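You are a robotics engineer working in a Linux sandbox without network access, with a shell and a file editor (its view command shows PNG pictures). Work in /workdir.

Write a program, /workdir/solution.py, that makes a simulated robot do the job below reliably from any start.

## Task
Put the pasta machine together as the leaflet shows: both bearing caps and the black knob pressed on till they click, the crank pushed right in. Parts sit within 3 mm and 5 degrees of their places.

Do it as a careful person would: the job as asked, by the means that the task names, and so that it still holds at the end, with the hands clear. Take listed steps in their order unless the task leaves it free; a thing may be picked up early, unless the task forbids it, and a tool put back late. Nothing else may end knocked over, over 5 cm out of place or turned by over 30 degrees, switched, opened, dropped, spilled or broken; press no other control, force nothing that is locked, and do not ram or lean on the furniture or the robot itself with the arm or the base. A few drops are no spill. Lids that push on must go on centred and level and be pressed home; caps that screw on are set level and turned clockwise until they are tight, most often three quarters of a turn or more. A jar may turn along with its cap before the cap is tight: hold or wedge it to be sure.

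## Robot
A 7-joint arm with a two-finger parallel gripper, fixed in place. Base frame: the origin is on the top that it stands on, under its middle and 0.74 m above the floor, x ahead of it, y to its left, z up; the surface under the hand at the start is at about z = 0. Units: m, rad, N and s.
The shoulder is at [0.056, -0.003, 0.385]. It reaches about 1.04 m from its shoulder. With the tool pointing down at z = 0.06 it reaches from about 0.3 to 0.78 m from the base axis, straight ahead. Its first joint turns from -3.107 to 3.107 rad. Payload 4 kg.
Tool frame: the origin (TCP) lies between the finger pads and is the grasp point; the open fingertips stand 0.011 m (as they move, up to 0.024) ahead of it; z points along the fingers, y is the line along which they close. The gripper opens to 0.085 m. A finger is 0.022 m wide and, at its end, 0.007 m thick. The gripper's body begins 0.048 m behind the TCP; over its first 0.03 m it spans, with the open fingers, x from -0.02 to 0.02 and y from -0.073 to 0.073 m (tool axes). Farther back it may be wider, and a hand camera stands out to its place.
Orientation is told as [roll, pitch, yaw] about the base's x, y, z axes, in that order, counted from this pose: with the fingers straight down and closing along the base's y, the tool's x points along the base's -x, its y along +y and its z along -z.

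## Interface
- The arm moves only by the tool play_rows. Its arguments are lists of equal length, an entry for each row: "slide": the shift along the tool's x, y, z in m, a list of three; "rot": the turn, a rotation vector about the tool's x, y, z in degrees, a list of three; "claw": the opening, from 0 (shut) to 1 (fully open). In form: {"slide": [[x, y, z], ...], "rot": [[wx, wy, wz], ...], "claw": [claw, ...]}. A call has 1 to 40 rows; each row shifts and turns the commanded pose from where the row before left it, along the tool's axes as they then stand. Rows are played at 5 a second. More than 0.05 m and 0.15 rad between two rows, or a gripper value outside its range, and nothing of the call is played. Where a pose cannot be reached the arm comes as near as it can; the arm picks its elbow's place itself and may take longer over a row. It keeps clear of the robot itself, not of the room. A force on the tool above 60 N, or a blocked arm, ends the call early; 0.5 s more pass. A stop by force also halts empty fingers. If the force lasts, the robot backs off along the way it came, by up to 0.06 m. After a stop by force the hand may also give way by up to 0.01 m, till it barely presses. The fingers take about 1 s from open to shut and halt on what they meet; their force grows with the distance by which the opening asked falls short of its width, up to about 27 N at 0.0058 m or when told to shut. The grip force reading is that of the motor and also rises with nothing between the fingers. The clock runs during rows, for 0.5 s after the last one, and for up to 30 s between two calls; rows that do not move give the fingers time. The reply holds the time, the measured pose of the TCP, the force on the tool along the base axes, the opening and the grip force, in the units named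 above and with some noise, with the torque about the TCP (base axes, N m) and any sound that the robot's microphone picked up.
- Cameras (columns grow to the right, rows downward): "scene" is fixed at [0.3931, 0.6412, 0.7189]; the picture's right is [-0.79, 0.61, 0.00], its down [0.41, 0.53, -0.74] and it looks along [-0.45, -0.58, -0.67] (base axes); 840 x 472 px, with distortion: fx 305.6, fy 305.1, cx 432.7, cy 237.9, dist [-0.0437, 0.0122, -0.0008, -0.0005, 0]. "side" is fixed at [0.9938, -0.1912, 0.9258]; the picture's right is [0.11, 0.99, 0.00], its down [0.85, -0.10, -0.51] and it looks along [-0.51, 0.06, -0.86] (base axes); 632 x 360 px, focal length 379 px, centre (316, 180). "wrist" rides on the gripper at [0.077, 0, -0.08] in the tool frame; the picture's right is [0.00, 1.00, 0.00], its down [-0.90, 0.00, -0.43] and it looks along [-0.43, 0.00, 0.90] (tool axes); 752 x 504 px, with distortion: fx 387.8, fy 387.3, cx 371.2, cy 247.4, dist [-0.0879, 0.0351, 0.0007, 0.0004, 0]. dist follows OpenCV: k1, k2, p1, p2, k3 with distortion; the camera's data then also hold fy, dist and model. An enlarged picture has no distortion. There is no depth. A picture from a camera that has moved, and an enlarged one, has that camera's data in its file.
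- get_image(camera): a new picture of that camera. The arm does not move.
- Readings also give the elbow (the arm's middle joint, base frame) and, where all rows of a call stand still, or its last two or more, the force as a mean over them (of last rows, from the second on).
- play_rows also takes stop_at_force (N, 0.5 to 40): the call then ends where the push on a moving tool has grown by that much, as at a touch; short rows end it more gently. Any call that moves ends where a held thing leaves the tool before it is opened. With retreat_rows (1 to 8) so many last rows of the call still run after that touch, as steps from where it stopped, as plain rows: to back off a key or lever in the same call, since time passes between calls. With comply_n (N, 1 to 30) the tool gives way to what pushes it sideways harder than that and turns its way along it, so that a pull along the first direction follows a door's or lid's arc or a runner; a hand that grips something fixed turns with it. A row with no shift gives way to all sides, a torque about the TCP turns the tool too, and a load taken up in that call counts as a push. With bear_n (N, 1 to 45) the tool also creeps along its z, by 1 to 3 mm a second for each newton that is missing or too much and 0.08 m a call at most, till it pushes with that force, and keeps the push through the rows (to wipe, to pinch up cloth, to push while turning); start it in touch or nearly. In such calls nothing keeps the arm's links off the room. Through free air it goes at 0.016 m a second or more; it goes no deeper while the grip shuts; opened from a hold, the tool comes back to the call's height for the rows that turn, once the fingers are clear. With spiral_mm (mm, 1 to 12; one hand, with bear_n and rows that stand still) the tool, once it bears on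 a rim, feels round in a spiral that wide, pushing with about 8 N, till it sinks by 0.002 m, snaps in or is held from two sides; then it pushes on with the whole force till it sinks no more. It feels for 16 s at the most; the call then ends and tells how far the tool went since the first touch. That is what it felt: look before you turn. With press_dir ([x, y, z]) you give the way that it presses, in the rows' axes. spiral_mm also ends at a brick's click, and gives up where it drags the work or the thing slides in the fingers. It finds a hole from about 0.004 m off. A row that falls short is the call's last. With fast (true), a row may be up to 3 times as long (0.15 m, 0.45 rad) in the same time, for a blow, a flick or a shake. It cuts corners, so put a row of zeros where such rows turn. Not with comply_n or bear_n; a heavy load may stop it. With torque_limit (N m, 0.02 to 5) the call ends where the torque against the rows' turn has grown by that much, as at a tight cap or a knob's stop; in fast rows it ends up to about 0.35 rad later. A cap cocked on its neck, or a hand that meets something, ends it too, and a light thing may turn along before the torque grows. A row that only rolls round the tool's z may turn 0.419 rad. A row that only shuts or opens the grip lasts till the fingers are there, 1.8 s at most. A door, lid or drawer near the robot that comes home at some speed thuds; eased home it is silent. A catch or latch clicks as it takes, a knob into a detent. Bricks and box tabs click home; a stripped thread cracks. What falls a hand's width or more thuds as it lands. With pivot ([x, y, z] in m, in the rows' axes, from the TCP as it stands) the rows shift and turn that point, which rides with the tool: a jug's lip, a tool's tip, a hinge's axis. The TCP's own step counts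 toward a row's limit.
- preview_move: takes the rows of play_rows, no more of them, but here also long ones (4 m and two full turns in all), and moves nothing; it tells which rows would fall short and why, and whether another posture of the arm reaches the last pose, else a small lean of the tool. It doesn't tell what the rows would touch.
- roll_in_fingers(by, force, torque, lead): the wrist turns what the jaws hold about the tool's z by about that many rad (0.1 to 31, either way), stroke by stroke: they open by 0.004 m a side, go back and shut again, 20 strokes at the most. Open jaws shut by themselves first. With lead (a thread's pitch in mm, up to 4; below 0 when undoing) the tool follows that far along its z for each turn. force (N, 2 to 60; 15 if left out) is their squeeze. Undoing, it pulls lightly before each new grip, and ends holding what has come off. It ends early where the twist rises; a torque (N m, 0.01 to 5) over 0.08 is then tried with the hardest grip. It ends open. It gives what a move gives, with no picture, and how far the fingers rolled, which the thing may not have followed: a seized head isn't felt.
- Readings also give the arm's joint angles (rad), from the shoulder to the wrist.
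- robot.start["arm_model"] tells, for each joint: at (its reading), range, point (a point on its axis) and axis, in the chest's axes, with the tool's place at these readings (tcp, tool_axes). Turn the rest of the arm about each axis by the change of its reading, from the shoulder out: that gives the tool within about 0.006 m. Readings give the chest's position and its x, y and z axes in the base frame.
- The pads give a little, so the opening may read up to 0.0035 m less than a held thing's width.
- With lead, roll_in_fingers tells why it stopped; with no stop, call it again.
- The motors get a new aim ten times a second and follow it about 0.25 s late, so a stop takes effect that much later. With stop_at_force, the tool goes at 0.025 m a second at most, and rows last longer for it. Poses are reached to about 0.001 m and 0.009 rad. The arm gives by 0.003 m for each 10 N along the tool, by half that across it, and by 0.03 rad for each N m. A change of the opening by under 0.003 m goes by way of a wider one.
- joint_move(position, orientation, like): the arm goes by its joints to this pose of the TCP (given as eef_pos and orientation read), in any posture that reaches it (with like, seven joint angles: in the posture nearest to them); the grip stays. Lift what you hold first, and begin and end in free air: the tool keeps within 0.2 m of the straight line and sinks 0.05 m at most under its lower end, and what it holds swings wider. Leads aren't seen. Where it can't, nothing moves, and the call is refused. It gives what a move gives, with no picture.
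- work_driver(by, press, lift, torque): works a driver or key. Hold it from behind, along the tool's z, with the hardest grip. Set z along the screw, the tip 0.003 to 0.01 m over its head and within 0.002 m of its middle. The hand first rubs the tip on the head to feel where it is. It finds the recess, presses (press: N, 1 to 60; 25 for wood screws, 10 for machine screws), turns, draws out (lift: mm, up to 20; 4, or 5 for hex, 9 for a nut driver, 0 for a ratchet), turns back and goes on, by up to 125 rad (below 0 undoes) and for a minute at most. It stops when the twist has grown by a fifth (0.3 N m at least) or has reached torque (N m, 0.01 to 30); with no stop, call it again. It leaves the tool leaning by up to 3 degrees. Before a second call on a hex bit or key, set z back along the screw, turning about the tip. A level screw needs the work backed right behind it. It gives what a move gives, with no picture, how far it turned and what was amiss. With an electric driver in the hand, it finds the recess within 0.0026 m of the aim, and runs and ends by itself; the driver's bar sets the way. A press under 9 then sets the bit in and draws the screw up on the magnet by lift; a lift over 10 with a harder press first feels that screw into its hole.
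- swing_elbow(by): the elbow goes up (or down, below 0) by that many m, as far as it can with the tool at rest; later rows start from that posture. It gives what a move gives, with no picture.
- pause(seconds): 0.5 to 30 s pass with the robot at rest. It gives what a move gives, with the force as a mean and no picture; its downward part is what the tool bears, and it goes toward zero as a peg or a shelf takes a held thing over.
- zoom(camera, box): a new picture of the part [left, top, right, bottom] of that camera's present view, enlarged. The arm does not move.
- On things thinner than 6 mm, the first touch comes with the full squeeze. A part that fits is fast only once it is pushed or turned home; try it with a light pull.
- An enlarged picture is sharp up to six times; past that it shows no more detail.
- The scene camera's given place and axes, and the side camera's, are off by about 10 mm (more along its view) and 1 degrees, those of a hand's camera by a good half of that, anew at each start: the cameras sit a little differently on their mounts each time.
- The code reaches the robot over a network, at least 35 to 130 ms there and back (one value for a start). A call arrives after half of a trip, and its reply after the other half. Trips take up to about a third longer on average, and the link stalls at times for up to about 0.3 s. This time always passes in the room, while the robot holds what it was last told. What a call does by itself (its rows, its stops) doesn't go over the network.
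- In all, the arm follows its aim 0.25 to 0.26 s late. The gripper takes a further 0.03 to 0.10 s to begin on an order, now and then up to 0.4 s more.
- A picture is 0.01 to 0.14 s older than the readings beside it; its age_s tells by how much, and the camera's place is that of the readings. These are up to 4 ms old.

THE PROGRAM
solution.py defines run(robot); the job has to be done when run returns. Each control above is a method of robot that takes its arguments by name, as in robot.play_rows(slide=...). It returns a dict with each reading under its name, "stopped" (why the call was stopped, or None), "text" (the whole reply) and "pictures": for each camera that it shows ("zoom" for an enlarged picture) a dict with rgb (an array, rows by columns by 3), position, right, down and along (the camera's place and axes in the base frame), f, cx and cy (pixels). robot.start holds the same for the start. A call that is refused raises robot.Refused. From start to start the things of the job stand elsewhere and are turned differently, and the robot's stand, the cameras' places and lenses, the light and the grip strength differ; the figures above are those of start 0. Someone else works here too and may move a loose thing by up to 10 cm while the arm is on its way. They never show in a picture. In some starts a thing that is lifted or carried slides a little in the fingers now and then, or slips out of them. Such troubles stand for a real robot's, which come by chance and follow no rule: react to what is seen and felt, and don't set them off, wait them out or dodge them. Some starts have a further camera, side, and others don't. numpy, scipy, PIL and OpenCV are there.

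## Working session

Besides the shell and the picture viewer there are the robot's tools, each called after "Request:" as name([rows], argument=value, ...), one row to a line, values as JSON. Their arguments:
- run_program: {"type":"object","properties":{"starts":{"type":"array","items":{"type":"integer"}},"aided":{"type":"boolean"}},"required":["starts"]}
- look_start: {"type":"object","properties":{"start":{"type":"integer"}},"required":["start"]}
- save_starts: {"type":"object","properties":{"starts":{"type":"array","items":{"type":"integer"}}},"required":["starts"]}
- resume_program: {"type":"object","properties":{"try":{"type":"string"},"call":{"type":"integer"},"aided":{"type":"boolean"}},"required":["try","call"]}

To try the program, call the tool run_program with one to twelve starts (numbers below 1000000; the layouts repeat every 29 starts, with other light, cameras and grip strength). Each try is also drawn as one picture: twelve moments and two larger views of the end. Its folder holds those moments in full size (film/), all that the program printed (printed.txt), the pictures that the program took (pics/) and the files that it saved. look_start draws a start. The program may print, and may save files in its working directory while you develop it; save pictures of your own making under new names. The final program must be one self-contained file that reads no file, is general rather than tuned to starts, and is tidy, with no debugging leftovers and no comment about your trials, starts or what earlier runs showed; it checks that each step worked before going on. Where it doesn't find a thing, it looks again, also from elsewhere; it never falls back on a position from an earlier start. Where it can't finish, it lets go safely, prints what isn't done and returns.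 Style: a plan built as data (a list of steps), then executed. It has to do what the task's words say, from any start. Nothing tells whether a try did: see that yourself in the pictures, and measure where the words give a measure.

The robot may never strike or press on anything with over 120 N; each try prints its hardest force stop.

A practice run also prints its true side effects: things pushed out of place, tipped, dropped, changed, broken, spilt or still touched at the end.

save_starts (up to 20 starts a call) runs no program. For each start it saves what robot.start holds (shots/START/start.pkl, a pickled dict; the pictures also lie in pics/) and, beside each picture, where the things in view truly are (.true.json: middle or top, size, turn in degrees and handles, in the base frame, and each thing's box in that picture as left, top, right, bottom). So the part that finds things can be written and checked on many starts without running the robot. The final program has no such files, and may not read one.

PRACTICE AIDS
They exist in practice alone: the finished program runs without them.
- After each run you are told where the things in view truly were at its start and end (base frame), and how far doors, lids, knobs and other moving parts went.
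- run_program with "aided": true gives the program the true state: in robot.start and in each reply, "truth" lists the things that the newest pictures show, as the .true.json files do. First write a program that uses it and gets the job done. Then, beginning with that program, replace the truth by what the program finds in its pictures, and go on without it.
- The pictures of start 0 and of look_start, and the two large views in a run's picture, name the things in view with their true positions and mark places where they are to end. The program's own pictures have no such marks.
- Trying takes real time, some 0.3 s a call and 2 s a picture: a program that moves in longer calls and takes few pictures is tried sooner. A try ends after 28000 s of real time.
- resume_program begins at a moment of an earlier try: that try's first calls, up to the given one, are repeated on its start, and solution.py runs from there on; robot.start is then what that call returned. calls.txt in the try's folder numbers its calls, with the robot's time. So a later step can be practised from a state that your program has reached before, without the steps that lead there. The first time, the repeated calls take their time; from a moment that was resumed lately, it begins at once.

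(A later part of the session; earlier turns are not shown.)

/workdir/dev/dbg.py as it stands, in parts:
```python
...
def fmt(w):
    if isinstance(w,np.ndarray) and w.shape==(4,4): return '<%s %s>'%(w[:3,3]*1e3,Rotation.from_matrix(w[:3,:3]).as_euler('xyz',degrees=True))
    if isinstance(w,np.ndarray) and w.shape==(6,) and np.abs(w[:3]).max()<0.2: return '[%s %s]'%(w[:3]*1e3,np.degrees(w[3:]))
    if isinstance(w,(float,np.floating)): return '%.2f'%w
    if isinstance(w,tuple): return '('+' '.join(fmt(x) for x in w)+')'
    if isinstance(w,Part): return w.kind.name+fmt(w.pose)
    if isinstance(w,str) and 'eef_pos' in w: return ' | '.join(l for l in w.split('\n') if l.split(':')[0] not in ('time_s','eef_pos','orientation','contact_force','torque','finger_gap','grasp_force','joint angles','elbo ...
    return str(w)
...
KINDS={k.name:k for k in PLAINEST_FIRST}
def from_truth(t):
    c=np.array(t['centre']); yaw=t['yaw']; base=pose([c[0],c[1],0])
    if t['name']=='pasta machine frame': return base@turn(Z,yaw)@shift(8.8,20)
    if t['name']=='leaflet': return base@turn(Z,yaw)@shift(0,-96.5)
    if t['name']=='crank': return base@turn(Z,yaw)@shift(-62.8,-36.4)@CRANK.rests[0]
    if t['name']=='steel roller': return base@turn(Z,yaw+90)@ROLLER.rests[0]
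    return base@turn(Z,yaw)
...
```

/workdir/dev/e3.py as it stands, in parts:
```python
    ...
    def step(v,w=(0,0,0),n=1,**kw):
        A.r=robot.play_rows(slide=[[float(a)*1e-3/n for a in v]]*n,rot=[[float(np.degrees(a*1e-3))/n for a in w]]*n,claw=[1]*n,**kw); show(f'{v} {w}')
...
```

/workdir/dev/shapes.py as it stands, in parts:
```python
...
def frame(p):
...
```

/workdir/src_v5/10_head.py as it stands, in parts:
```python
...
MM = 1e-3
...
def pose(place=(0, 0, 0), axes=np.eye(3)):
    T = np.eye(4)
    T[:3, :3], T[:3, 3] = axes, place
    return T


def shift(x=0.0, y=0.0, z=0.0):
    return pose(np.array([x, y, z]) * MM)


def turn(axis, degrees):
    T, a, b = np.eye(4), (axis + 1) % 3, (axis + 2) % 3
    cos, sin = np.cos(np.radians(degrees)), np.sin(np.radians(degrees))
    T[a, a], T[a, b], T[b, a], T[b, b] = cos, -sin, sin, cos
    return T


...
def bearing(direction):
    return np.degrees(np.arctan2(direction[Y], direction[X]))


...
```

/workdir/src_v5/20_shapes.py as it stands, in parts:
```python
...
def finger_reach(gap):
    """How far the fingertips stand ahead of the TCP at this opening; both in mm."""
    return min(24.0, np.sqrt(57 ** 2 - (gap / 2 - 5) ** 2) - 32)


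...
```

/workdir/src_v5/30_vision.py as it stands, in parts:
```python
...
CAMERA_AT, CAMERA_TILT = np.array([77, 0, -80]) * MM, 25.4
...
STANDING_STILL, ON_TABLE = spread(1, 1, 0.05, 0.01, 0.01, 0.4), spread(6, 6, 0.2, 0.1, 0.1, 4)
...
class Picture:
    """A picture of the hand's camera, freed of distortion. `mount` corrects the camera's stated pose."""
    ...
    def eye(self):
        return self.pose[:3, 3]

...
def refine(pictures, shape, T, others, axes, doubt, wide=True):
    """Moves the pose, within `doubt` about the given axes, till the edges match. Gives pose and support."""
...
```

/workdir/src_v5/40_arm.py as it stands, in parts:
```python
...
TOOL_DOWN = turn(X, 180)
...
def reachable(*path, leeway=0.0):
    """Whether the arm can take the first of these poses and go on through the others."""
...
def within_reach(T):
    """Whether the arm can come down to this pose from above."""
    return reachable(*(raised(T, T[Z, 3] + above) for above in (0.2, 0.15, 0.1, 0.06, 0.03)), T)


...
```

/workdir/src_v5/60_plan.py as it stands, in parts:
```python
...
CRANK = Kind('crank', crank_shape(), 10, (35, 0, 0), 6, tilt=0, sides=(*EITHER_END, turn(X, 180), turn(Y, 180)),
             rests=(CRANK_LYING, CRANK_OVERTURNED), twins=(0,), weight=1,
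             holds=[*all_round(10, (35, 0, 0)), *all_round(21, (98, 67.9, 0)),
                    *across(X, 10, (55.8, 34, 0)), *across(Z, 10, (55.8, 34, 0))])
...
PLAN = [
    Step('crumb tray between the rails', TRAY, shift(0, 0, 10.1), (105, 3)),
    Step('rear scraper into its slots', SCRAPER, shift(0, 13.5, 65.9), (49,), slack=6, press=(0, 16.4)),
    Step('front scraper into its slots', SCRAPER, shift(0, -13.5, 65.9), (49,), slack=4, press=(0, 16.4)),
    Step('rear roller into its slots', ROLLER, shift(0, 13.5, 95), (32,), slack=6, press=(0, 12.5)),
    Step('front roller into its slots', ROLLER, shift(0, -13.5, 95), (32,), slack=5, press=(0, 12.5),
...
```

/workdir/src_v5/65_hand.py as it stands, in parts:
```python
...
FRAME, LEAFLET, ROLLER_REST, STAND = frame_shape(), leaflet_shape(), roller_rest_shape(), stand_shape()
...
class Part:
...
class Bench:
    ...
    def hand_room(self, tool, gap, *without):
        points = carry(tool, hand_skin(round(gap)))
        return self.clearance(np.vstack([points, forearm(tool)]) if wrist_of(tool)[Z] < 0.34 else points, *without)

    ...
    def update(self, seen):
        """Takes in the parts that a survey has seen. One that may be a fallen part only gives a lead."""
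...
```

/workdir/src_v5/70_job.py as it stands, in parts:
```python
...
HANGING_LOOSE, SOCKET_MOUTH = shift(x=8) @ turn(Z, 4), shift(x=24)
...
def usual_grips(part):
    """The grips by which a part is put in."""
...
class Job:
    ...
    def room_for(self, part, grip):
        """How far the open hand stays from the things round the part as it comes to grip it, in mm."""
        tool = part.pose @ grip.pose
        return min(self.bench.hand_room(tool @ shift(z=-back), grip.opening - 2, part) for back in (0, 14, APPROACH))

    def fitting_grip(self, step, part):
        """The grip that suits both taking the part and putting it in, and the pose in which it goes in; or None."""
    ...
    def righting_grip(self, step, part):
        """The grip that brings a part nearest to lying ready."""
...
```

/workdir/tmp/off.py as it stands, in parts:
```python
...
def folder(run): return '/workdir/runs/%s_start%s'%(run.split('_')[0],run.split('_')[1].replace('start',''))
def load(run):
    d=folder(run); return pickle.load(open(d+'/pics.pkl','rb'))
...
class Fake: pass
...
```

```bash
cd /workdir && cat tmp/off.py; ls runs/038_start406/pics | head -8; cat runs/038_start406/pics/$(ls runs/038_start406/pics | grep json | sed -n 5p); cat build.py; cat dev/dbg.py | head -120
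```

```text
import sys,glob,pickle,os; sys.path.insert(0,'/workdir'); sys.path.insert(0,'/workdir/tmp'); os.chdir('/workdir/tmp')
exec(compile(''.join(open(f).read() for f in sorted(glob.glob('/workdir/src/[1-7]*.py')))+open('/workdir/dev/dbg.py').read(),'/workdir/solution.py','exec'))
def folder(run): return '/workdir/runs/%s_start%s'%(run.split('_')[0],run.split('_')[1].replace('start',''))
def load(run):
    d=folder(run); return pickle.load(open(d+'/pics.pkl','rb'))
def pic(e,mount=None):
    d=dict(e['data']); d['rgb']=cv2.imdecode(d['rgb'],1)
    return Picture(d,e['tool'],e['gap'],e['mount'] if mount is None else mount)
def draw(p,things,others=(),text=''):
    im=(255*(p.rgb[:,:,::-1]/255.)**0.7).astype(np.uint8).copy()
    for shape,T in things:
        with contextlib.suppress(Trouble):
            pts,_,_=outline_in(p,shape,T,others,0.002)
            for q in p.project(pts): cv2.circle(im,tuple((q*16).astype(int)),11,(0,255,0),-1,cv2.LINE_AA,4)
    cv2.putText(im,text,(5,20),0,0.6,(0,255,255),2); return im
def sheet(ims,name='a',cols=2,size=(752,504)):
    ims=[cv2.resize(i,size,interpolation=cv2.INTER_AREA) for i in ims]
    while len(ims)%cols: ims.append(ims[0]*0)
    cv2.imwrite('/workdir/tmp/%s.png'%name,np.vstack([np.hstack(ims[i:i+cols]) for i in range(0,len(ims),cols)]))
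class Fake: pass
def offline(st):
    r=Fake(); r.start=pickle.load(open('/workdir/shots/0/start.pkl','rb')); job=Job(r); restore(job,st); return job
000_scene.json
000_scene.png
000_side.json
000_side.png
000_wrist.json
000_wrist.png
005_wrist.json
005_wrist.png
{"position": [0.5817, -0.3265, 0.5599], "right": [-0.5282, -0.8491, 0.0026], "down": [-0.8491, 0.5282, 0.01], "along": [-0.0099, 0.003, -1.0], "f": 387.8, "cx": 371.2, "cy": 247.4, "fy": 387.3, "dist": [-0.0879, 0.0351, 0.0007, 0.0004, 0], "model": "radial", "age_s": 0.09}import sys,glob,re,os,py_compile
os.chdir('/workdir')
s='\n\n'.join(open(f).read() for f in sorted(glob.glob('src/[1-7]*.py')))
if len(sys.argv)==1: s=re.sub(r'(?m)^ *note\(.*\n','',s)
s+=''.join(open('dev/%s.py'%n).read() for n in sys.argv[1:])
open('solution.py','w').write(s); py_compile.compile('solution.py',doraise=True)


import pickle, os, time, traceback, warnings
warnings.filterwarnings('ignore','Gimbal')
np.set_printoptions(precision=2, suppress=True, linewidth=200)
LOG=open('log.txt','w'); COUNT=[0]; JOB=[None]; CALLS=[0]
def fmt(w):
    if isinstance(w,np.ndarray) and w.shape==(4,4): return '<%s %s>'%(w[:3,3]*1e3,Rotation.from_matrix(w[:3,:3]).as_euler('xyz',degrees=True))
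    if isinstance(w,np.ndarray) and w.shape==(6,) and np.abs(w[:3]).max()<0.2: return '[%s %s]'%(w[:3]*1e3,np.degrees(w[3:]))
    if isinstance(w,(float,np.floating)): return '%.2f'%w
    if isinstance(w,tuple): return '('+' '.join(fmt(x) for x in w)+')'
    if isinstance(w,Part): return w.kind.name+fmt(w.pose)
    if isinstance(w,str) and 'eef_pos' in w: return ' | '.join(l for l in w.split('\n') if l.split(':')[0] not in ('time_s','eef_pos','orientation','contact_force','torque','finger_gap','grasp_force','joint angles','elbow','chest position','chest axes','mean force') and not l.startswith('joints allow')).replace('the force on the tool changed by as much as was asked; the commanded pose now lies on the row\'s line, as far along as the tool got','TOUCH')[:400]
    return str(w)
def note(*words):
    job=JOB[0]; out=[]
    if words[0]=='sightings':
        _,kind,found,pictures=words
        for s in found: note('sighting', Part(kind, s.pose), s.evidence, s.share, job.bench.clearance(Part(kind, s.pose).skin), *pictures[:2 * (s is found[0])])
        return
    if words[0]=='STEP': checkpoint(job,[s.title for s in PLAN].index(words[1])+12*(len(job.bench.fitted)==12))
    if words[0]=='TROUBLE': print('%d'%CALLS[0],end=' '); checkpoint(job,'c%d'%CALLS[0])
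    if words[0]=='STEP': STEPNAME[0]=words[1][:14]
    for w in words:
        if isinstance(w,Picture):
            im=(255*(w.rgb[:,:,::-1]/255.)**0.7).astype(np.uint8).copy()
            im[w.free==0]//=2
            for p in words:
                if isinstance(p,Part):
                    with contextlib.suppress(Trouble):
                        pts,_,_=outline_in(w,p.kind.shape,p.pose,[(s,T) for s,T in job.bench.things() if s is not p.kind.shape],0.002)
                        for q in w.project(pts): cv2.circle(im,tuple((q*16).astype(int)),11,(0,255,0),-1,cv2.LINE_AA,4)
            COUNT[0]+=1; cv2.putText(im,'%d %s'%(COUNT[0],words[0]),(5,20),0,0.6,(0,255,255),2)
            cv2.imwrite('o%03d.jpg'%COUNT[0],im,[cv2.IMWRITE_JPEG_QUALITY,88]); out.append('#%d'%COUNT[0])
        else: out.append(fmt(w))
    if words[0] in ('closed','down'): out.append(str(np.array(job.hand.reply['joint angles'])))
    print('%4d %.0fs'%(CALLS[0],job.hand.reply['time_s'] if job else 0),*out,file=LOG,flush=True)
STEPNAME=['']
class Spy:
    def __init__(s,robot): s.robot=robot; s.start=robot.start; s.Refused=robot.Refused; s.pics=[]
    def __getattr__(s,name):
        f=getattr(s.robot,name)
        def g(**k):
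            try: r=f(**k); CALLS[0]+=1
            except s.Refused as e: note('REFUSED',name,str(e)[:300],np.array(k.get('like',[]))); raise
            if r.get('stopped') and 'as was asked' not in r['stopped']: note('STOPPED',r['text'],np.array(r['eef_pos']),np.array(r['joint angles']))
            elif 'heard' in r['text']: note('HEARD',[l for l in r['text'].split('\n') if 'heard' in l])
            if name=='get_image' and JOB[0]:
                h=JOB[0].hand; d=dict(r['pictures'][k['camera']]); d['rgb']=cv2.imencode('.jpg',d['rgb'],[cv2.IMWRITE_JPEG_QUALITY,95])[1]
                s.pics.append(dict(call=CALLS[0],data=d,tool=h.tool,gap=h.gap,truth=r.get('truth'),mount=h.mount,state=state(JOB[0])))
            return r
        return g
KINDS={k.name:k for k in PLAINEST_FIRST}
def from_truth(t):
    c=np.array(t['centre']); yaw=t['yaw']; base=pose([c[0],c[1],0])
    if t['name']=='pasta machine frame': return base@turn(Z,yaw)@shift(8.8,20)
    if t['name']=='leaflet': return base@turn(Z,yaw)@shift(0,-96.5)
    if t['name']=='crank': return base@turn(Z,yaw)@shift(-62.8,-36.4)@CRANK.rests[0]
    if t['name']=='steel roller': return base@turn(Z,yaw+90)@ROLLER.rests[0]
    return base@turn(Z,yaw)
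def state(job):
    b,h,s=job.bench,job.hand,job.stocktaker
    return dict(mount=h.mount,frame=b.frame,leaflet=b.leaflet,rest=b.roller_rest,loose=[(p.kind.name,p.pose) for p in b.loose],fitted=[PLAN.index(x) for x in b.fitted],aim=h.aim,claw=h.claw,held=h.held and (h.held.kind.name,h.held.pose),in_hand=h.in_hand,tint=s.tint,measured=s.measured,clicked=h.clicked,width=h.width,table=b.table,astray=[(p.kind.name,p.pose) for p in b.astray])
def restore(job,d):
    b,h,s=job.bench,job.hand,job.stocktaker
    h.mount,b.frame,b.leaflet=d['mount'],d['frame'],d['leaflet']; b.loose=[Part(KINDS[n],T) for n,T in d['loose']]; b.fitted=[PLAN[i] for i in d['fitted']]
    b.roller_rest=d.get('rest'); h.width=d.get('width'); b.table=d.get('table',(b.frame,np.array([-.35,-.2]),np.array([.31,.25]))); b.astray=[Part(KINDS[n],T) for n,T in d.get('astray',[])]
    h.aim,h.claw,h.in_hand,h.clicked=d['aim'],d['claw'],d['in_hand'],d['clicked']; h.held=d['held'] and Part(KINDS[d['held'][0]],d['held'][1]); s.tint,s.measured=d['tint'],d['measured']
def checkpoint(job,tag):
    pickle.dump(state(job),open('state_%s.pkl'%tag,'wb'))
_init=Job.__init__
def _job_init(job,robot): _init(job,robot); JOB[0]=job
Job.__init__=_job_init
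_run=run
def run(robot):
    spy=Spy(robot)
    try: _run(spy)
    except Exception: traceback.print_exc(); print(traceback.format_exc()[-600:],file=LOG,flush=True)
    finally: pickle.dump(spy.pics,open('pics.pkl','wb'))
```

```bash
cd /workdir && cat > tmp/fr.py <<'E'
from off import *
import json
d=folder(sys.argv[1]); fs=sorted(glob.glob(d+'/pics/*_wrist.png'))
calls=[int(l.split()[0]) for l in open(d+'/calls.txt') if 'get_image' in l]
def P(f):
    j=json.load(open(f[:-3]+'json')); j['rgb']=cv2.imread(f)[:,:,::-1].copy()
    u,_,v=np.linalg.svd(np.array([j['right'],j['down'],j['along']]).T); C=pose(j['position'],u@v)
    rel=np.array([[0,1,0],[-0.9033,0,-0.4289],[-0.4289,0,0.9033]]).T
    R=C[:3,:3]@rel.T; tool=pose(C[:3,3]-R@CAMERA_AT,R)
    return Picture(j,tool,60,np.eye(4))
if __name__=='__main__':
  F=pose([.435,-.18,0])@turn(Z,135)
  for f,c in zip(fs[1:],calls):
    p=P(f)
    with contextlib.suppress(Exception):
        T,s=refine([p],FRAME,F,[],F,ON_TABLE)
        if s>0.55: print(c,os.path.basename(f)[:3],(T[:3,3]*1e3).round(0),round(bearing(T[:3,0]),1),round(s,2))
E
PYTHONPATH=tmp python3 tmp/fr.py 038_406 2>&1 | awk '{printf "%s | ", $0} NR%3==0{print ""}'
```

```text
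Traceback (most recent call last): |   File "/workdir/tmp/fr.py", line 1, in <module> |     from off import * | 
  File "/workdir/tmp/off.py", line 2, in <module> |     exec(compile(''.join(open(f).read() for f in sorted(glob.glob('/workdir/src/[1-7]*.py')))+open('/workdir/dev/dbg.py').read(),'/workdir/solution.py','exec')) |     ~~~~^^^^^^^^^^^^^^^^^^^^^^^^^^^^^^^^^^^^^^^^^^^^^^^^^^^^^^^^^^^^^^^^^^^^^^^^^^^^^^^^^^^^^^^^^^^^^^^^^^^^^^^^^^^^^^^^^^^^^^^^^^^^^^^^^^^^^^^^^^^^^^^^^^^^^^^^ | 
  File "/workdir/solution.py", line 11, in <module> |     import cv2 | ModuleNotFoundError: No module named 'cv2' | 
```

```bash
cd /workdir && sed -n '375,418p' runs/038_start406/calls.txt | awk '{printf "%s:%s:%s ", $1,$2,$4} END{print ""}'; cat > tmp/sp.py <<'E'
import sys,glob,cv2,numpy as np
d='/workdir/runs/%s_start%s'%tuple(sys.argv[1].split('_'))
fs=sorted(glob.glob(d+'/pics/*_wrist.png'))[1:]
calls=[int(l.split()[0]) for l in open(d+'/calls.txt') if 'get_image' in l]
a,b=int(sys.argv[2]),int(sys.argv[3]); ims=[]
for f,c in zip(fs,calls):
    if a<=c<=b:
        im=(255*(cv2.imread(f)/255.)**0.7).astype(np.uint8); im=cv2.resize(im,(564,378),interpolation=cv2.INTER_AREA); cv2.putText(im,str(c),(5,20),0,0.7,(0,255,255),2); ims.append(im)
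while len(ims)%3: ims.append(ims[0]*0)
cv2.imwrite('/workdir/tmp/a.png',np.vstack([np.hstack(ims[i:i+3]) for i in range(0,len(ims),3)]))
E
python3 tmp/sp.py 038_406 385 420
```

```text
375:574.6:play_rows 376:575.8:play_rows 377:577.1:play_rows 378:578.1:joint_move 379:579.8:play_rows 380:579.9:get_image 381:582.7:joint_move 382:585.0:joint_move 383:585.1:get_image 384:588.2:joint_move 385:590.1:joint_move 386:591.2:play_rows 387:591.3:get_image 388:592.7:play_rows 389:594.7:joint_move 390:595.5:play_rows 391:596.3:play_rows 392:596.4:get_image 393:598.7:play_rows 394:599.5:play_rows 395:600.3:play_rows 396:601.1:play_rows 397:602.9:play_rows 398:603.9:play_rows 399:604.1:get_image 400:610.9:play_rows 401:613.7:joint_move 402:616.1:joint_move 403:618.3:play_rows 404:618.5:get_image 405:620.1:play_rows 406:620.2:get_image 407:621.2:play_rows 408:622.3:play_rows 409:623.1:play_rows 410:623.9:play_rows 411:625.2:play_rows 412:627.9:play_rows 413:630.5:joint_move 414:632.7:joint_move 415:634.6:play_rows 416:634.7:get_image 417:637.5:joint_move 418:639.4:joint_move 
```

View /workdir/tmp/a.png

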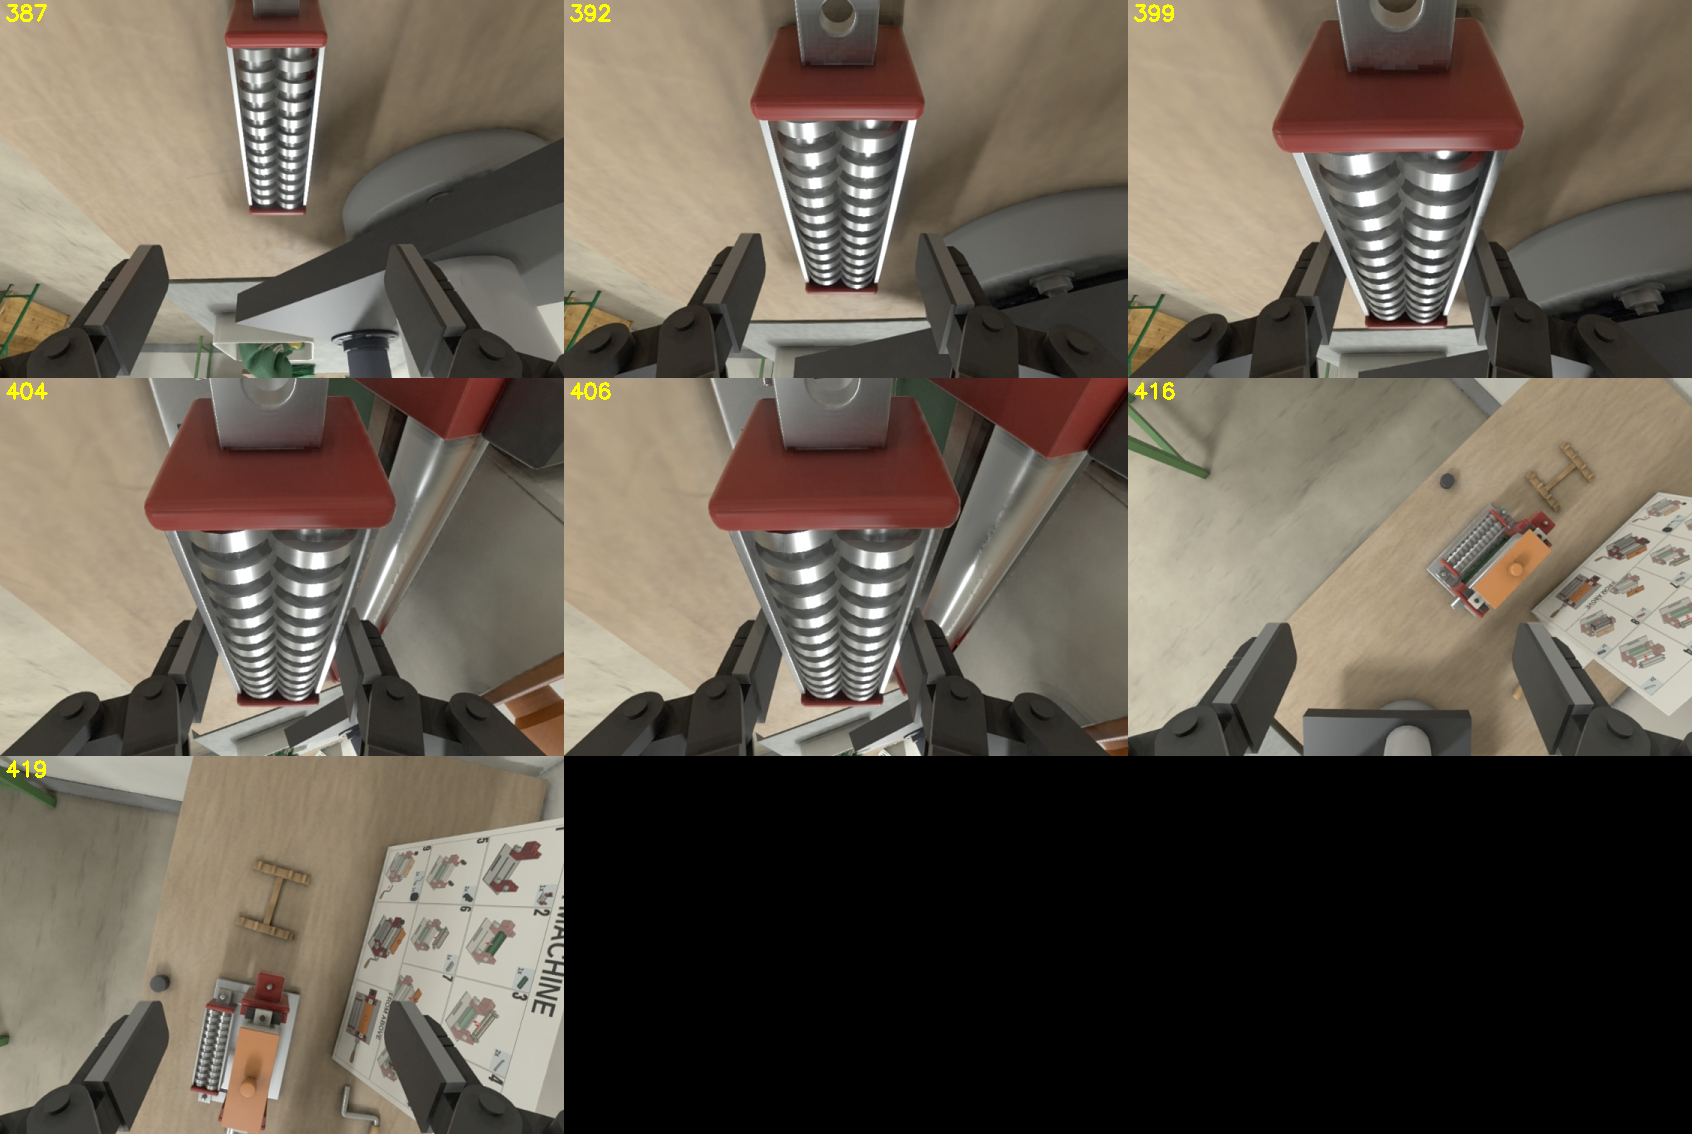

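```bash
cd /workdir && cat > solution.py <<'E'
import numpy as np
def show(r):
    print(r['text'][:900])
    for t in r.get('truth') or []:
        if t['name'] in ('pasta machine frame','noodle attachment','hopper','hopper lid'): print(t['name'],t['centre'],t['yaw'],t['tilt'])
def run(robot):
    show(robot.start)
    r=robot.get_image(camera='wrist'); show(r)
    r=robot.zoom(camera='scene',box=[180,190,330,320])
E
cat > tmp/m.py <<'E'
from off import *
import json
def truth(n):
    out={}
    for f in glob.glob('/workdir/shots/%d/pics/*.true.json'%n):
        d=json.load(open(f)); L=d if isinstance(d,list) else d['things']
        for t in L: out[t['name'],tuple(t['centre'])]=t
    return list(out.values())
def job_for(n,upto,frame=None):
    r=Fake(); r.start=pickle.load(open('/workdir/shots/%d/start.pkl'%n,'rb')); job=Job(r); b=job.bench; seen=[]
    for t in truth(n):
        if t['name']=='pasta machine frame': b.frame=from_truth(t)
        elif t['name']=='leaflet': b.leaflet=from_truth(t)
        elif t['name'] in KINDS: seen.append(Part(KINDS[t['name']],from_truth(t)))
    if b.frame is None: b.frame=pose([.435,-.18,0])@turn(Z,135)
    b.update(seen)
    for s in PLAN[:upto]:
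        ps=[p for p in b.loose if p.kind is s.kind]
        if ps: b.loose.remove(ps[0])
        b.fitted.append(s)
    return job
if __name__=='__main__':
  job=job_for(0,10); b=job.bench; F=b.frame; print(fmt(F),b.leaflet is not None and fmt(b.leaflet))
  part=[p for p in b.loose if p.kind is CRANK][0]
  for dx,dy,a in [(0,0,0),(0,10,0),(0,10,1),(0,20,0),(10,0,0),(20,0,0),(-20,0,0),(0,-20,0),(0,0,5),(0,0,-5),(0,40,0),(40,0,0)]:
    b.frame=F@shift(dx,dy)@turn(Z,a)
    c=job.fitting_grip(PLAN[10],part)
    print(dx,dy,a,c and (fmt(c[0].pose),fmt(c[1]),job.room_for(part,c[0])),flush=True)
E
(python3 tmp/m.py > tmp/m.out 2>&1 &)
```

```text
(no output)
```

Request:
resume_program(try="038_start406", call=410, aided=true)

```text
start 406: the program ran to its end; ended at 624 s after 2 calls; force stops 0; side effects: mill noodles is still touched; picture: runs/039_start406/film.png
truly, at the start (base frame, m): crumb tray middle [0.391, 0.101, 0.01], turned 142.0 degrees; scraper middle [0.745, -0.231, 0.012], turned 124.0 degrees; steel roller middle [0.66, -0.338, 0.02], turned 40.0 degrees; scraper middle [0.703, -0.27, 0.012], turned 138.0 degrees; steel roller middle [0.615, -0.376, 0.02], turned 40.0 degrees; hopper middle [0.582, -0.459, 0.023], turned 129.0 degrees; hopper lid middle [0.325, 0.04, 0.017], turned 143.0 degrees; noodle attachment middle [0.223, 0.017, 0.026], turned 130.0 degrees; crank middle [0.187, -0.269, 0.009], turned 138.0 degrees; bearing cap middle [0.545, -0.098, 0.021], turned -151.0 degrees; bearing cap middle [0.571, -0.031, 0.021], turned -151.0 degrees; gap knob middle [0.623, -0.089, 0.01], turned -47.0 degrees
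truly, at the end (base frame, m): crumb tray middle [0.427, -0.187, 0.02], turned -44.0 degrees; scraper middle [0.437, -0.177, 0.078], turned 136.0 degrees; steel roller middle [0.436, -0.177, 0.095], turned -134.0 degrees; scraper middle [0.418, -0.196, 0.078], turned 136.0 degrees; steel roller middle [0.418, -0.197, 0.095], turned 46.0 degrees; hopper middle [0.427, -0.187, 0.136], turned 136.0 degrees; hopper lid middle [0.427, -0.186, 0.169], turned -44.0 degrees; noodle attachment middle [0.477, -0.136, 0.065], turned 136.0 degrees; crank middle [0.187, -0.269, 0.009], turned 138.0 degrees; bearing cap middle [0.487, -0.245, 0.122], turned 136.0 degrees; bearing cap middle [0.367, -0.128, 0.122], turned 136.0 degrees; gap knob middle [0.623, -0.089, 0.01], turned -47.0 degrees; pasta machine frame middle [0.447, -0.179, 0.058], turned 136.0 degrees; roller rest middle [0.638, -0.357, 0.007], turned 130.0 degrees; leaflet middle [0.394, -0.508, 0.133], turned 132.0 degrees
time_s: 623.9
eef_pos: [0.497, -0.1287, 0.1135]
orientation: [0.37, -0.415, 2.199]
contact_force: [-0.6, -0.5, -0.1]
torque: [-0.01, -0.01, -0.01]
finger_gap: 0.0001
grasp_force: 16.1
joint angles: [-0.244, 1.094, 0.035, 1.168, 0.017, 1.428, -0.602]
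elbow: [0.4208, -0.0942, 0.5767]
joints allow a turn about the tool's z of: [3.142, -4.189]
chest position: [0.0001, 0.0, 0.3847]
chest axes: [[1.0, 0.0, 0.0], [0.0, 1.0, 0.0], [0.0, 0.0, 1.0]]
stopped in row 1: the held thing left the tool; the commanded pose is now the measured one
hopper [0.427, -0.187, 0.136] 136.0 0
hopper lid [0.427, -0.186, 0.169] -44.0 0
noodle attachment [0.477, -0.136, 0.065] 136.0 0
pasta machine frame [0.447, -0.179, 0.058] 136.0 0
taken
hopper [0.427, -0.187, 0.136] 136.0 0
hopper lid [0.427, -0.186, 0.169] -44.0 0
noodle attachment [0.477, -0.136, 0.065] 136.0 0
pasta machine frame [0.447, -0.179, 0.058] 136.0 0
```

```bash
cd /workdir && cp tmp/final_038.py solution.py; cat tmp/m.out; ls runs | tail -2; ls runs/039*/pics
```

```text
<[ 434.64 -179.92    0.  ] [  0.   0. 135.]> <[ 465.71 -443.43    0.  ] [  0.   0. 132.]>
0 0 0 ('<[35.    0.   19.01] [180.   0.   0.]>', '<[107.  -13.5  95. ] [0. 0. 0.]>', np.float64(0.9042660380652947))
0 10 0 ('<[35.    0.   19.01] [180.   0.   0.]>', '<[107.  -13.5  95. ] [0. 0. 0.]>', np.float64(0.9042660380652947))
0 10 1 ('<[35.    0.   19.01] [180.   0.   0.]>', '<[107.  -13.5  95. ] [0. 0. 0.]>', np.float64(0.9042660380652947))
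0 20 0 ('<[35.    0.   19.01] [180.   0.   0.]>', '<[107.  -13.5  95. ] [0. 0. 0.]>', np.float64(0.9042660380652947))
10 0 0 ('<[35.    0.   19.01] [180.   0.   0.]>', '<[107.  -13.5  95. ] [0. 0. 0.]>', np.float64(0.9042660380652947))
20 0 0 None
-20 0 0 ('<[36.65  0.   18.87] [180.   5.   0.]>', '<[107.  -13.5  95. ] [0. 0. 0.]>', np.float64(7.183940797893886))
0 -20 0 ('<[36.65  0.   18.87] [180.   5.   0.]>', '<[107.  -13.5  95. ] [0. 0. 0.]>', np.float64(7.183940797893886))
0 0 5 ('<[35.    0.   19.01] [180.   0.   0.]>', '<[107.  -13.5  95. ] [0. 0. 0.]>', np.float64(0.9042660380652947))
0 0 -5 ('<[36.65  0.   18.87] [180.   5.   0.]>', '<[107.  -13.5  95. ] [0. 0. 0.]>', np.float64(7.183940797893886))
0 40 0 ('<[35.    0.   19.01] [180.   0.   0.]>', '<[107.  -13.5  95. ] [-45.   0.   0.]>', np.float64(0.9042660380652947))
40 0 0 None
038_start412
039_start406
455_wrist.json
455_wrist.png
456_zoom.json
456_zoom.png
```

View /workdir/runs/039_start406/pics/455_wrist.png

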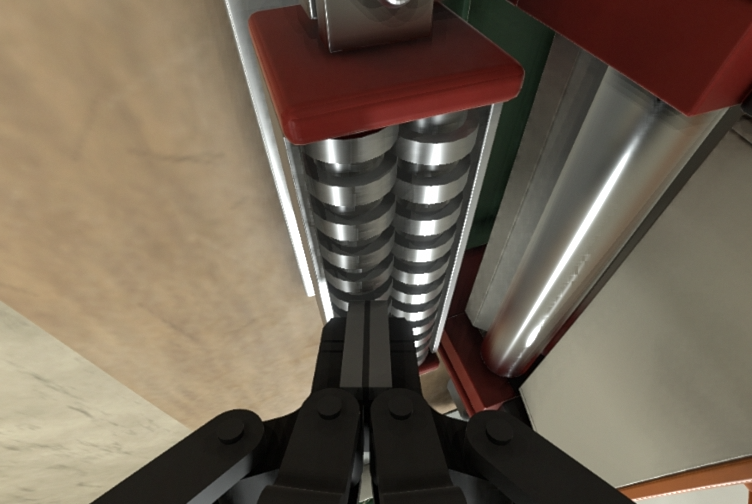

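```bash
cd /workdir && cp runs/039_start406/solution.py solution.py
```

```text
(no output)
```

Request:
resume_program(try="038_start406", call=409, aided=true)

```text
start 406: the program ran to its end; ended at 623 s after 2 calls; force stops 0; side effects: mill noodles is still touched; picture: runs/040_start406/film.png
truly, at the start (base frame, m): crumb tray middle [0.391, 0.101, 0.01], turned 142.0 degrees; scraper middle [0.745, -0.231, 0.012], turned 124.0 degrees; steel roller middle [0.66, -0.338, 0.02], turned 40.0 degrees; scraper middle [0.703, -0.27, 0.012], turned 138.0 degrees; steel roller middle [0.615, -0.376, 0.02], turned 40.0 degrees; hopper middle [0.582, -0.459, 0.023], turned 129.0 degrees; hopper lid middle [0.325, 0.04, 0.017], turned 143.0 degrees; noodle attachment middle [0.223, 0.017, 0.026], turned 130.0 degrees; crank middle [0.187, -0.269, 0.009], turned 138.0 degrees; bearing cap middle [0.545, -0.098, 0.021], turned -151.0 degrees; bearing cap middle [0.571, -0.031, 0.021], turned -151.0 degrees; gap knob middle [0.623, -0.089, 0.01], turned -47.0 degrees
truly, at the end (base frame, m): crumb tray middle [0.427, -0.187, 0.02], turned -44.0 degrees; scraper middle [0.437, -0.177, 0.078], turned 136.0 degrees; steel roller middle [0.436, -0.177, 0.095], turned -134.0 degrees; scraper middle [0.418, -0.196, 0.078], turned 136.0 degrees; steel roller middle [0.418, -0.197, 0.095], turned 46.0 degrees; hopper middle [0.427, -0.187, 0.136], turned 136.0 degrees; hopper lid middle [0.427, -0.186, 0.169], turned -44.0 degrees; noodle attachment middle [0.477, -0.136, 0.065], turned 136.0 degrees; crank middle [0.187, -0.269, 0.009], turned 138.0 degrees; bearing cap middle [0.487, -0.245, 0.122], turned 136.0 degrees; bearing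 cap middle [0.367, -0.128, 0.122], turned 136.0 degrees; gap knob middle [0.623, -0.089, 0.01], turned -47.0 degrees; pasta machine frame middle [0.447, -0.179, 0.058], turned 136.0 degrees; roller rest middle [0.638, -0.357, 0.007], turned 130.0 degrees; leaflet middle [0.394, -0.508, 0.133], turned 132.0 degrees
time_s: 623.1
eef_pos: [0.5039, -0.12, 0.1144]
orientation: [0.346, -0.417, 2.217]
contact_force: [7.4, 8.4, 1.4]
torque: [-0.32, 0.28, 0.29]
finger_gap: 0.0001
grasp_force: 15.5
joint angles: [-0.237, 1.091, 0.024, 1.162, 0.007, 1.422, -0.599]
elbow: [0.4208, -0.0922, 0.5777]
joints allow a turn about the tool's z of: [3.142, -4.363]
chest position: [0.0001, 0.0, 0.3847]
chest axes: [[1.0, 0.0, 0.0], [0.0, 1.0, 0.0], [0.0, 0.0, 1.0]]
hopper [0.427, -0.187, 0.136] 136.0 0
hopper lid [0.427, -0.186, 0.169] -44.0 0
noodle attachment [0.478, -0.135, 0.067] 136.0 6
pasta machine frame [0.447, -0.179, 0.058] 136.0 0
taken
hopper [0.427, -0.187, 0.136] 136.0 0
hopper lid [0.427, -0.186, 0.169] -44.0 0
noodle attachment [0.477, -0.136, 0.065] 136.0 0
pasta machine frame [0.447, -0.179, 0.058] 136.0 0
```

```bash
cd /workdir && cp tmp/final_038.py solution.py; ls runs/040*/pics
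```

```text
454_wrist.json
454_wrist.png
455_zoom.json
455_zoom.png
```

```bash
cd /workdir && cat > tmp/m2.py <<'E'
from m import *
def seat_options(job,step):
    b=job.bench; n=0; back=pose(b.frame[:3,:3]@step.way*30*MM); tilts=set()
    part=Part(step.kind,step.kind.rests[0])
    for g in usual_grips(part):
        for lean in step.leans:
            for twin in step.kind.twins[:2]:
                tool=b.frame@step.seat@lean@turn(Z,twin)@g.pose
                if reachable(back@tool) and within_reach(tool) and b.hand_room(tool,g.width+step.slack)>-3:
                    n+=1
                    if n>=9: return 9
    return n
def push_options(job,step):
    b=job.bench; seat=b.frame@step.seat; hanging=seat@HANGING_LOOSE
    grips=[shift(52,18,0)@turn(X,-90)@turn(Z,h)@turn(Y,t)@shift(z=-finger_reach(10)) for h in (0,180) for t in (0,-10,10,-20,20)]
    return sum(within_reach(hanging@T) and b.hand_room(seat@T,40,step)>3 for T in grips)
def press_options(job,step):
    b=job.bench; gap,height=step.press
    spot,back=b.frame@step.seat@shift(z=height),shift(z=-finger_reach(gap))
    return min(9,sum(within_reach(T) and b.hand_room(T,gap,step)>1 for T in [spot@side@TOOL_DOWN@turn(Y,t)@back for side in step.kind.sides[:4] for t in range(-20,25,5)]))
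for n in (0,6):
  job=job_for(n,0); b=job.bench; b.loose=[]; b.leaflet=b.roller_rest=None; F=b.frame
  for dx,dy,a in [(0,0,0),(25,0,0),(50,0,0),(100,0,0),(-50,0,0),(-100,0,0),(0,50,0),(0,100,0),(0,-50,0),(0,-100,0),(0,0,20),(0,0,-20)]:
    b.frame=F@shift(dx,dy)@turn(Z,a); b.fitted=[]; o=[]
    for s in PLAN:
        k=seat_options(job,s); b.fitted.append(s)
        o.append('%d/%s'%(k,push_options(job,s) if s.kind is CRANK else press_options(job,s) if s.press else '-'))
    print(n,'%4d %4d %3d'%(dx,dy,a),*o,flush=True)
E
time python3 tmp/m2.py
```

```text
0    0    0   0 9/- 9/9 9/9 9/9 9/9 9/9 9/9 9/- 9/9 9/0 9/3 9/9
0   25    0   0 9/- 9/9 9/9 9/9 9/9 9/9 9/9 9/- 9/9 9/0 9/1 9/9
0   50    0   0 9/- 9/9 9/9 9/9 9/9 9/9 9/9 9/- 9/9 9/0 9/0 9/9
0  100    0   0 9/- 9/9 9/9 9/9 9/9 9/9 9/9 9/- 9/9 9/0 4/0 9/9
0  -50    0   0 9/- 9/9 9/9 9/9 9/9 9/9 9/9 9/- 9/9 9/0 9/3 9/9
0 -100    0   0 9/- 9/9 9/9 9/9 9/9 9/9 9/9 9/- 9/9 9/0 9/3 9/9
0    0   50   0 9/- 9/9 9/9 9/9 9/9 9/9 9/9 9/- 9/9 9/0 9/0 9/9
0    0  100   0 9/- 9/9 9/9 9/9 9/9 9/9 9/7 9/- 9/9 9/0 9/0 9/9
0    0  -50   0 9/- 9/9 9/9 9/9 9/9 9/9 9/9 9/- 9/9 9/0 9/3 9/9
0    0 -100   0 9/- 9/9 9/9 9/9 9/9 9/9 9/9 9/- 9/9 9/0 9/6 9/9
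0    0    0  20 9/- 9/9 9/9 9/9 9/9 9/9 9/7 9/- 9/9 9/0 9/0 9/9
0    0    0 -20 9/- 9/9 9/9 9/9 9/9 9/9 9/9 9/- 9/9 9/0 9/6 9/9
6    0    0   0 9/- 9/9 9/9 9/9 9/9 9/9 9/9 9/- 9/9 9/0 9/3 9/9
6   25    0   0 9/- 9/9 9/9 9/9 9/9 9/9 9/9 9/- 9/9 9/0 9/3 9/9
6   50    0   0 9/- 9/9 9/9 9/9 9/9 9/9 9/9 9/- 9/9 9/0 9/1 9/9
6  100    0   0 9/- 9/9 9/9 9/9 9/9 9/9 9/9 9/- 9/9 9/0 3/0 9/9
6  -50    0   0 9/- 9/9 9/9 9/9 9/9 9/9 9/9 9/- 9/9 9/0 9/3 9/9
6 -100    0   0 9/- 9/9 9/9 9/9 9/9 9/9 9/9 9/- 9/9 9/0 9/5 9/9
6    0   50   0 9/- 9/9 9/9 9/9 9/9 9/9 9/9 9/- 9/9 9/0 9/1 9/9
6    0  100   0 9/- 9/9 9/9 9/9 9/9 9/9 9/9 9/- 9/9 9/0 9/0 9/9
6    0  -50   0 9/- 9/9 9/9 9/9 9/9 9/9 9/9 9/- 9/9 9/0 9/5 9/9
6    0 -100   0 9/- 9/9 9/9 9/9 9/9 9/9 9/9 9/- 9/9 9/0 9/6 9/9
6    0    0  20 9/- 9/9 9/9 9/9 9/9 9/9 9/8 9/- 9/9 9/0 9/0 9/9
6    0    0 -20 9/- 9/9 9/9 9/9 9/9 9/9 9/9 9/- 9/9 9/0 9/6 9/9
real	0m23.824s
user	0m23.447s
sys	0m0.087s
```

```bash
cd /workdir && cat > tmp/m3.py <<'E'
from m import *
job=job_for(0,0); b=job.bench; b.loose=[]; b.leaflet=b.roller_rest=None; F=b.frame; step=PLAN[10]; b.fitted=PLAN[:11]
for dx,dy,a in [(0,0,0),(25,0,0),(50,0,0),(100,0,0),(0,50,0),(0,0,20)]:
    b.frame=F@shift(dx,dy)@turn(Z,a); seat=b.frame@step.seat; hanging=seat@HANGING_LOOSE
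    print(dx,dy,a)
    for h in (0,180):
      for lean in (-20,0,20):
        o=[]
        for t in range(-50,55,10):
            T=shift(52,18,0)@turn(X,-90+lean)@turn(Z,h)@turn(Y,t)@shift(z=-finger_reach(10))
            o.append('%s%s%3d'%('r' if reachable(hanging@T) else ' ','w' if within_reach(hanging@T) else ' ',b.hand_room(seat@T,40,step)))
        print('  ',h,'%3d'%lean,' | '.join(o))
b.frame=F; step=PLAN[9]; b.fitted=PLAN[:10]
spot,back=b.frame@step.seat@shift(z=44.5),shift(z=-finger_reach(0))
for side in (0,90,180,270):
    print(side,['%s%d'%('w' if within_reach(T) else '',b.hand_room(T,0,step)) for T in [spot@turn(Z,side)@TOOL_DOWN@turn(Y,t)@back for t in range(-30,35,10)]])
E
time python3 tmp/m3.py
```

```text
0 0 0
   0 -20   -20 |   -40 |   -22 |    18 |    18 |    16 | r   3 | r  -2 | r  -3 | r  -5 | r -10
   0   0    23 |    22 |    22 |    21 |    20 | rw 18 | rw  4 |    -3 |    -3 |    -4 |   -12
   0  20 rw 21 |    20 |  w 19 | rw 18 | rw 18 | rw 16 | rw  5 | rw -1 | rw -1 | rw -3 | rw-10
   180 -20 rw-11 | rw-10 | rw -3 | rw -3 | rw -3 |     3 |    18 |    18 |   -22 |   -40 |   -20
   180   0 rw -8 | rw -9 | rw -3 | rw -3 | rw -3 | rw 12 |    20 |    21 |    22 |    22 |    23
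   180  20 rw-10 | rw-10 | rw -1 | rw -1 | rw -1 | rw 12 | rw 18 | rw 18 | r  19 |    20 | r  21
25 0 0
   0 -20   -12 |   -36 |   -40 |     0 |    18 |    16 |     3 | r  -2 | r  -3 | r  -5 | r -10
   0   0    23 |    22 |    22 |    21 |    20 |    18 | rw  4 |    -3 |    -3 |    -4 |   -12
   0  20 rw 21 |    20 | rw 19 | rw 18 | rw 18 | rw 17 | rw  5 | rw -1 | rw -1 | rw -3 | rw-10
   180 -20 rw-11 | rw-10 | rw -3 | rw -3 |    -3 |     3 |    18 |     0 |   -40 |   -36 |   -12
   180   0 rw -8 | rw -9 | rw -3 | rw -3 | rw -3 |    12 |    20 |    21 |    22 |    22 |    23
   180  20 rw-10 | rw-10 | rw -1 | rw -1 | rw -1 | rw 12 | rw 18 | rw 18 |    19 |    20 | r  21
50 0 0
   0 -20     0 |   -31 |   -46 |   -23 |    18 |    16 |     3 | r  -2 | r  -3 | r  -5 | r -10
   0   0    23 |    22 |    22 |    21 |    20 |    18 |     4 |    -3 |    -3 |    -4 |   -12
   0  20 rw 21 | rw 20 |    19 | rw 18 | rw 18 | rw 16 | rw  5 | rw -1 | rw -1 | rw -3 | rw-10
   180 -20 rw-11 | rw-10 | rw -3 | rw -3 |    -3 |     3 |    18 |   -23 |   -46 |   -31 |     0
   180   0 rw -8 | rw -9 | rw -3 | rw -3 | rw -3 |    12 |    20 |    21 |    22 |    22 |    23
   180  20 rw-10 | rw-10 | rw -1 | rw -1 | rw -1 | rw 12 | rw 18 | rw 18 |    19 |    20 |    21
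100 0 0
   0 -20    -4 |    -6 |   -36 |   -47 |   -16 |    12 |     3 |    -2 | r  -3 | r  -5 | r -10
   0   0    13 |    22 |    22 |    21 |    20 |    18 |     4 |    -3 |    -3 |    -4 |   -12
   0  20 rw 19 | rw 20 | rw 19 | rw 18 | rw 18 | rw 17 | rw  5 | rw -1 | rw -1 | rw -3 | rw-10
   180 -20 rw-11 | rw-10 | rw -3 |    -3 |    -3 |     3 |   -16 |   -47 |   -36 |    -6 |    -4
   180   0 rw -8 | rw -9 | rw -3 | rw -3 |    -3 |    12 |    20 |    21 |    22 |    22 |    23
   180  20 rw-10 | rw-10 | rw -1 | rw -1 | rw -1 | rw 12 | rw 18 | rw 18 |    19 |    20 |    21
0 50 0
   0 -20   -48 |   -48 |   -38 |    18 |    18 |    17 | rw  3 | rw -2 | rw -3 | rw -5 | rw-10
   0   0     2 |     0 |    18 |    21 |    20 |    18 |     4 |    -3 |    -3 |    -4 |   -12
   0  20    21 |    20 |    19 |    18 | rw 18 | rw 17 | rw  5 | rw -1 | rw -1 | rw -3 | rw-10
   180 -20 rw-11 | rw-10 | rw -3 | rw -3 | rw -3 |     3 |    18 |    18 |   -38 |   -48 |   -48
   180   0 rw -8 | rw -9 | rw -3 | rw -3 | rw -3 |    12 |    20 |    21 |    18 |     0 |     2
   180  20 rw-10 | rw-10 | rw -1 | rw -1 | rw -1 | rw 12 | rw 18 |    18 |    19 |    20 |    21
0 0 20
   0 -20   -188 |   -135 |    19 |    18 |    18 | rw 16 | rw  3 | rw -2 | rw -3 | rw -5 | rw-10
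   0   0   -47 |   -46 |   -13 |    21 |    20 |    18 |     4 |    -3 |    -3 |    -4 |   -12
   0  20   -18 |     3 |    19 |    18 |    18 | rw 16 | rw  5 | rw -1 | rw -1 | rw -3 | rw-10
   180 -20 rw-11 | rw-10 | rw -3 | rw -3 | rw -3 | rw  3 |    18 |    18 |    19 |   -135 |   -188
   180   0 rw -8 | rw -9 | rw -3 | rw -3 | rw -3 |    12 |    20 |    21 |   -13 |   -46 |   -47
   180  20 rw-10 | rw-10 | rw -1 | rw -1 | rw -1 | rw 12 |    18 |    18 |    19 |     3 |   -18
0 ['-3', 'w-1', 'w-2', 'w-2', 'w-2', 'w-1', 'w-3']
90 ['w-3', 'w-4', 'w1', 'w-1', 'w10', 'w25', 'w30']
180 ['w-3', 'w-1', 'w-2', 'w-2', 'w-2', 'w-1', '-3']
270 ['w30', 'w30', 'w21', 'w1', 'w-3', 'w-4', 'w-3']
real	0m2.368s
user	0m2.478s
sys	0m0.052s
```

```bash
cd /workdir && cat > tmp/m4.py <<'E'
from m import *
job=job_for(0,10); b=job.bench; F=b.frame; L=b.leaflet
part=[p for p in b.loose if p.kind is CRANK][0]; print(fmt(part.pose))
for dy,ly in [(0,0),(0,-4),(10,-4),(10,-10),(15,-10),(20,-10)]:
    b.frame=F@shift(0,dy)@turn(Z,1*(dy>0)); b.leaflet=L@shift(0,ly); t=time.time()
    c=job.fitting_grip(PLAN[10],part)
    print(dy,ly,c and (fmt(c[0].pose),fmt(c[1]),job.room_for(part,c[0])),flush=True)
    if not c:
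        try: g=job.righting_grip(PLAN[10],part); print('   righting',fmt(g.pose),g.width,job.room_for(part,g),time.time()-t)
        except Trouble as e: print('   ',e,time.time()-t); b.loose.append(part); b.astray=[]
E
time python3 tmp/m4.py; python3 tmp/sp.py 038_406 481 531
```

```text
<[ 258.03 -283.97    5.1 ] [ -2.4  -4.8 138. ]>
0 0 ('<[35.    0.   19.01] [180.   0.   0.]>', '<[107.  -13.5  95. ] [0. 0. 0.]>', np.float64(0.9042660380652947))
0 -4 ('<[35.    0.   19.01] [180.   0.   0.]>', '<[107.  -13.5  95. ] [0. 0. 0.]>', np.float64(0.23325140731309674))
10 -4 ('<[35.    0.   19.01] [180.   0.   0.]>', '<[107.  -13.5  95. ] [0. 0. 0.]>', np.float64(0.23325140731309674))
10 -10 None
   righting <[55.8 34.  20. ] [180.   0.  90.]> 10 7.570107555509634 7.514390707015991
15 -10 None
   righting <[55.8 34.  20. ] [180.   0.  90.]> 10 7.570107555509634 7.068560838699341
20 -10 None
   righting <[55.8 34.  20. ] [180.   0.  90.]> 10 7.570107555509634 7.388465404510498
real	0m25.787s
user	0m24.506s
sys	0m0.105s
```

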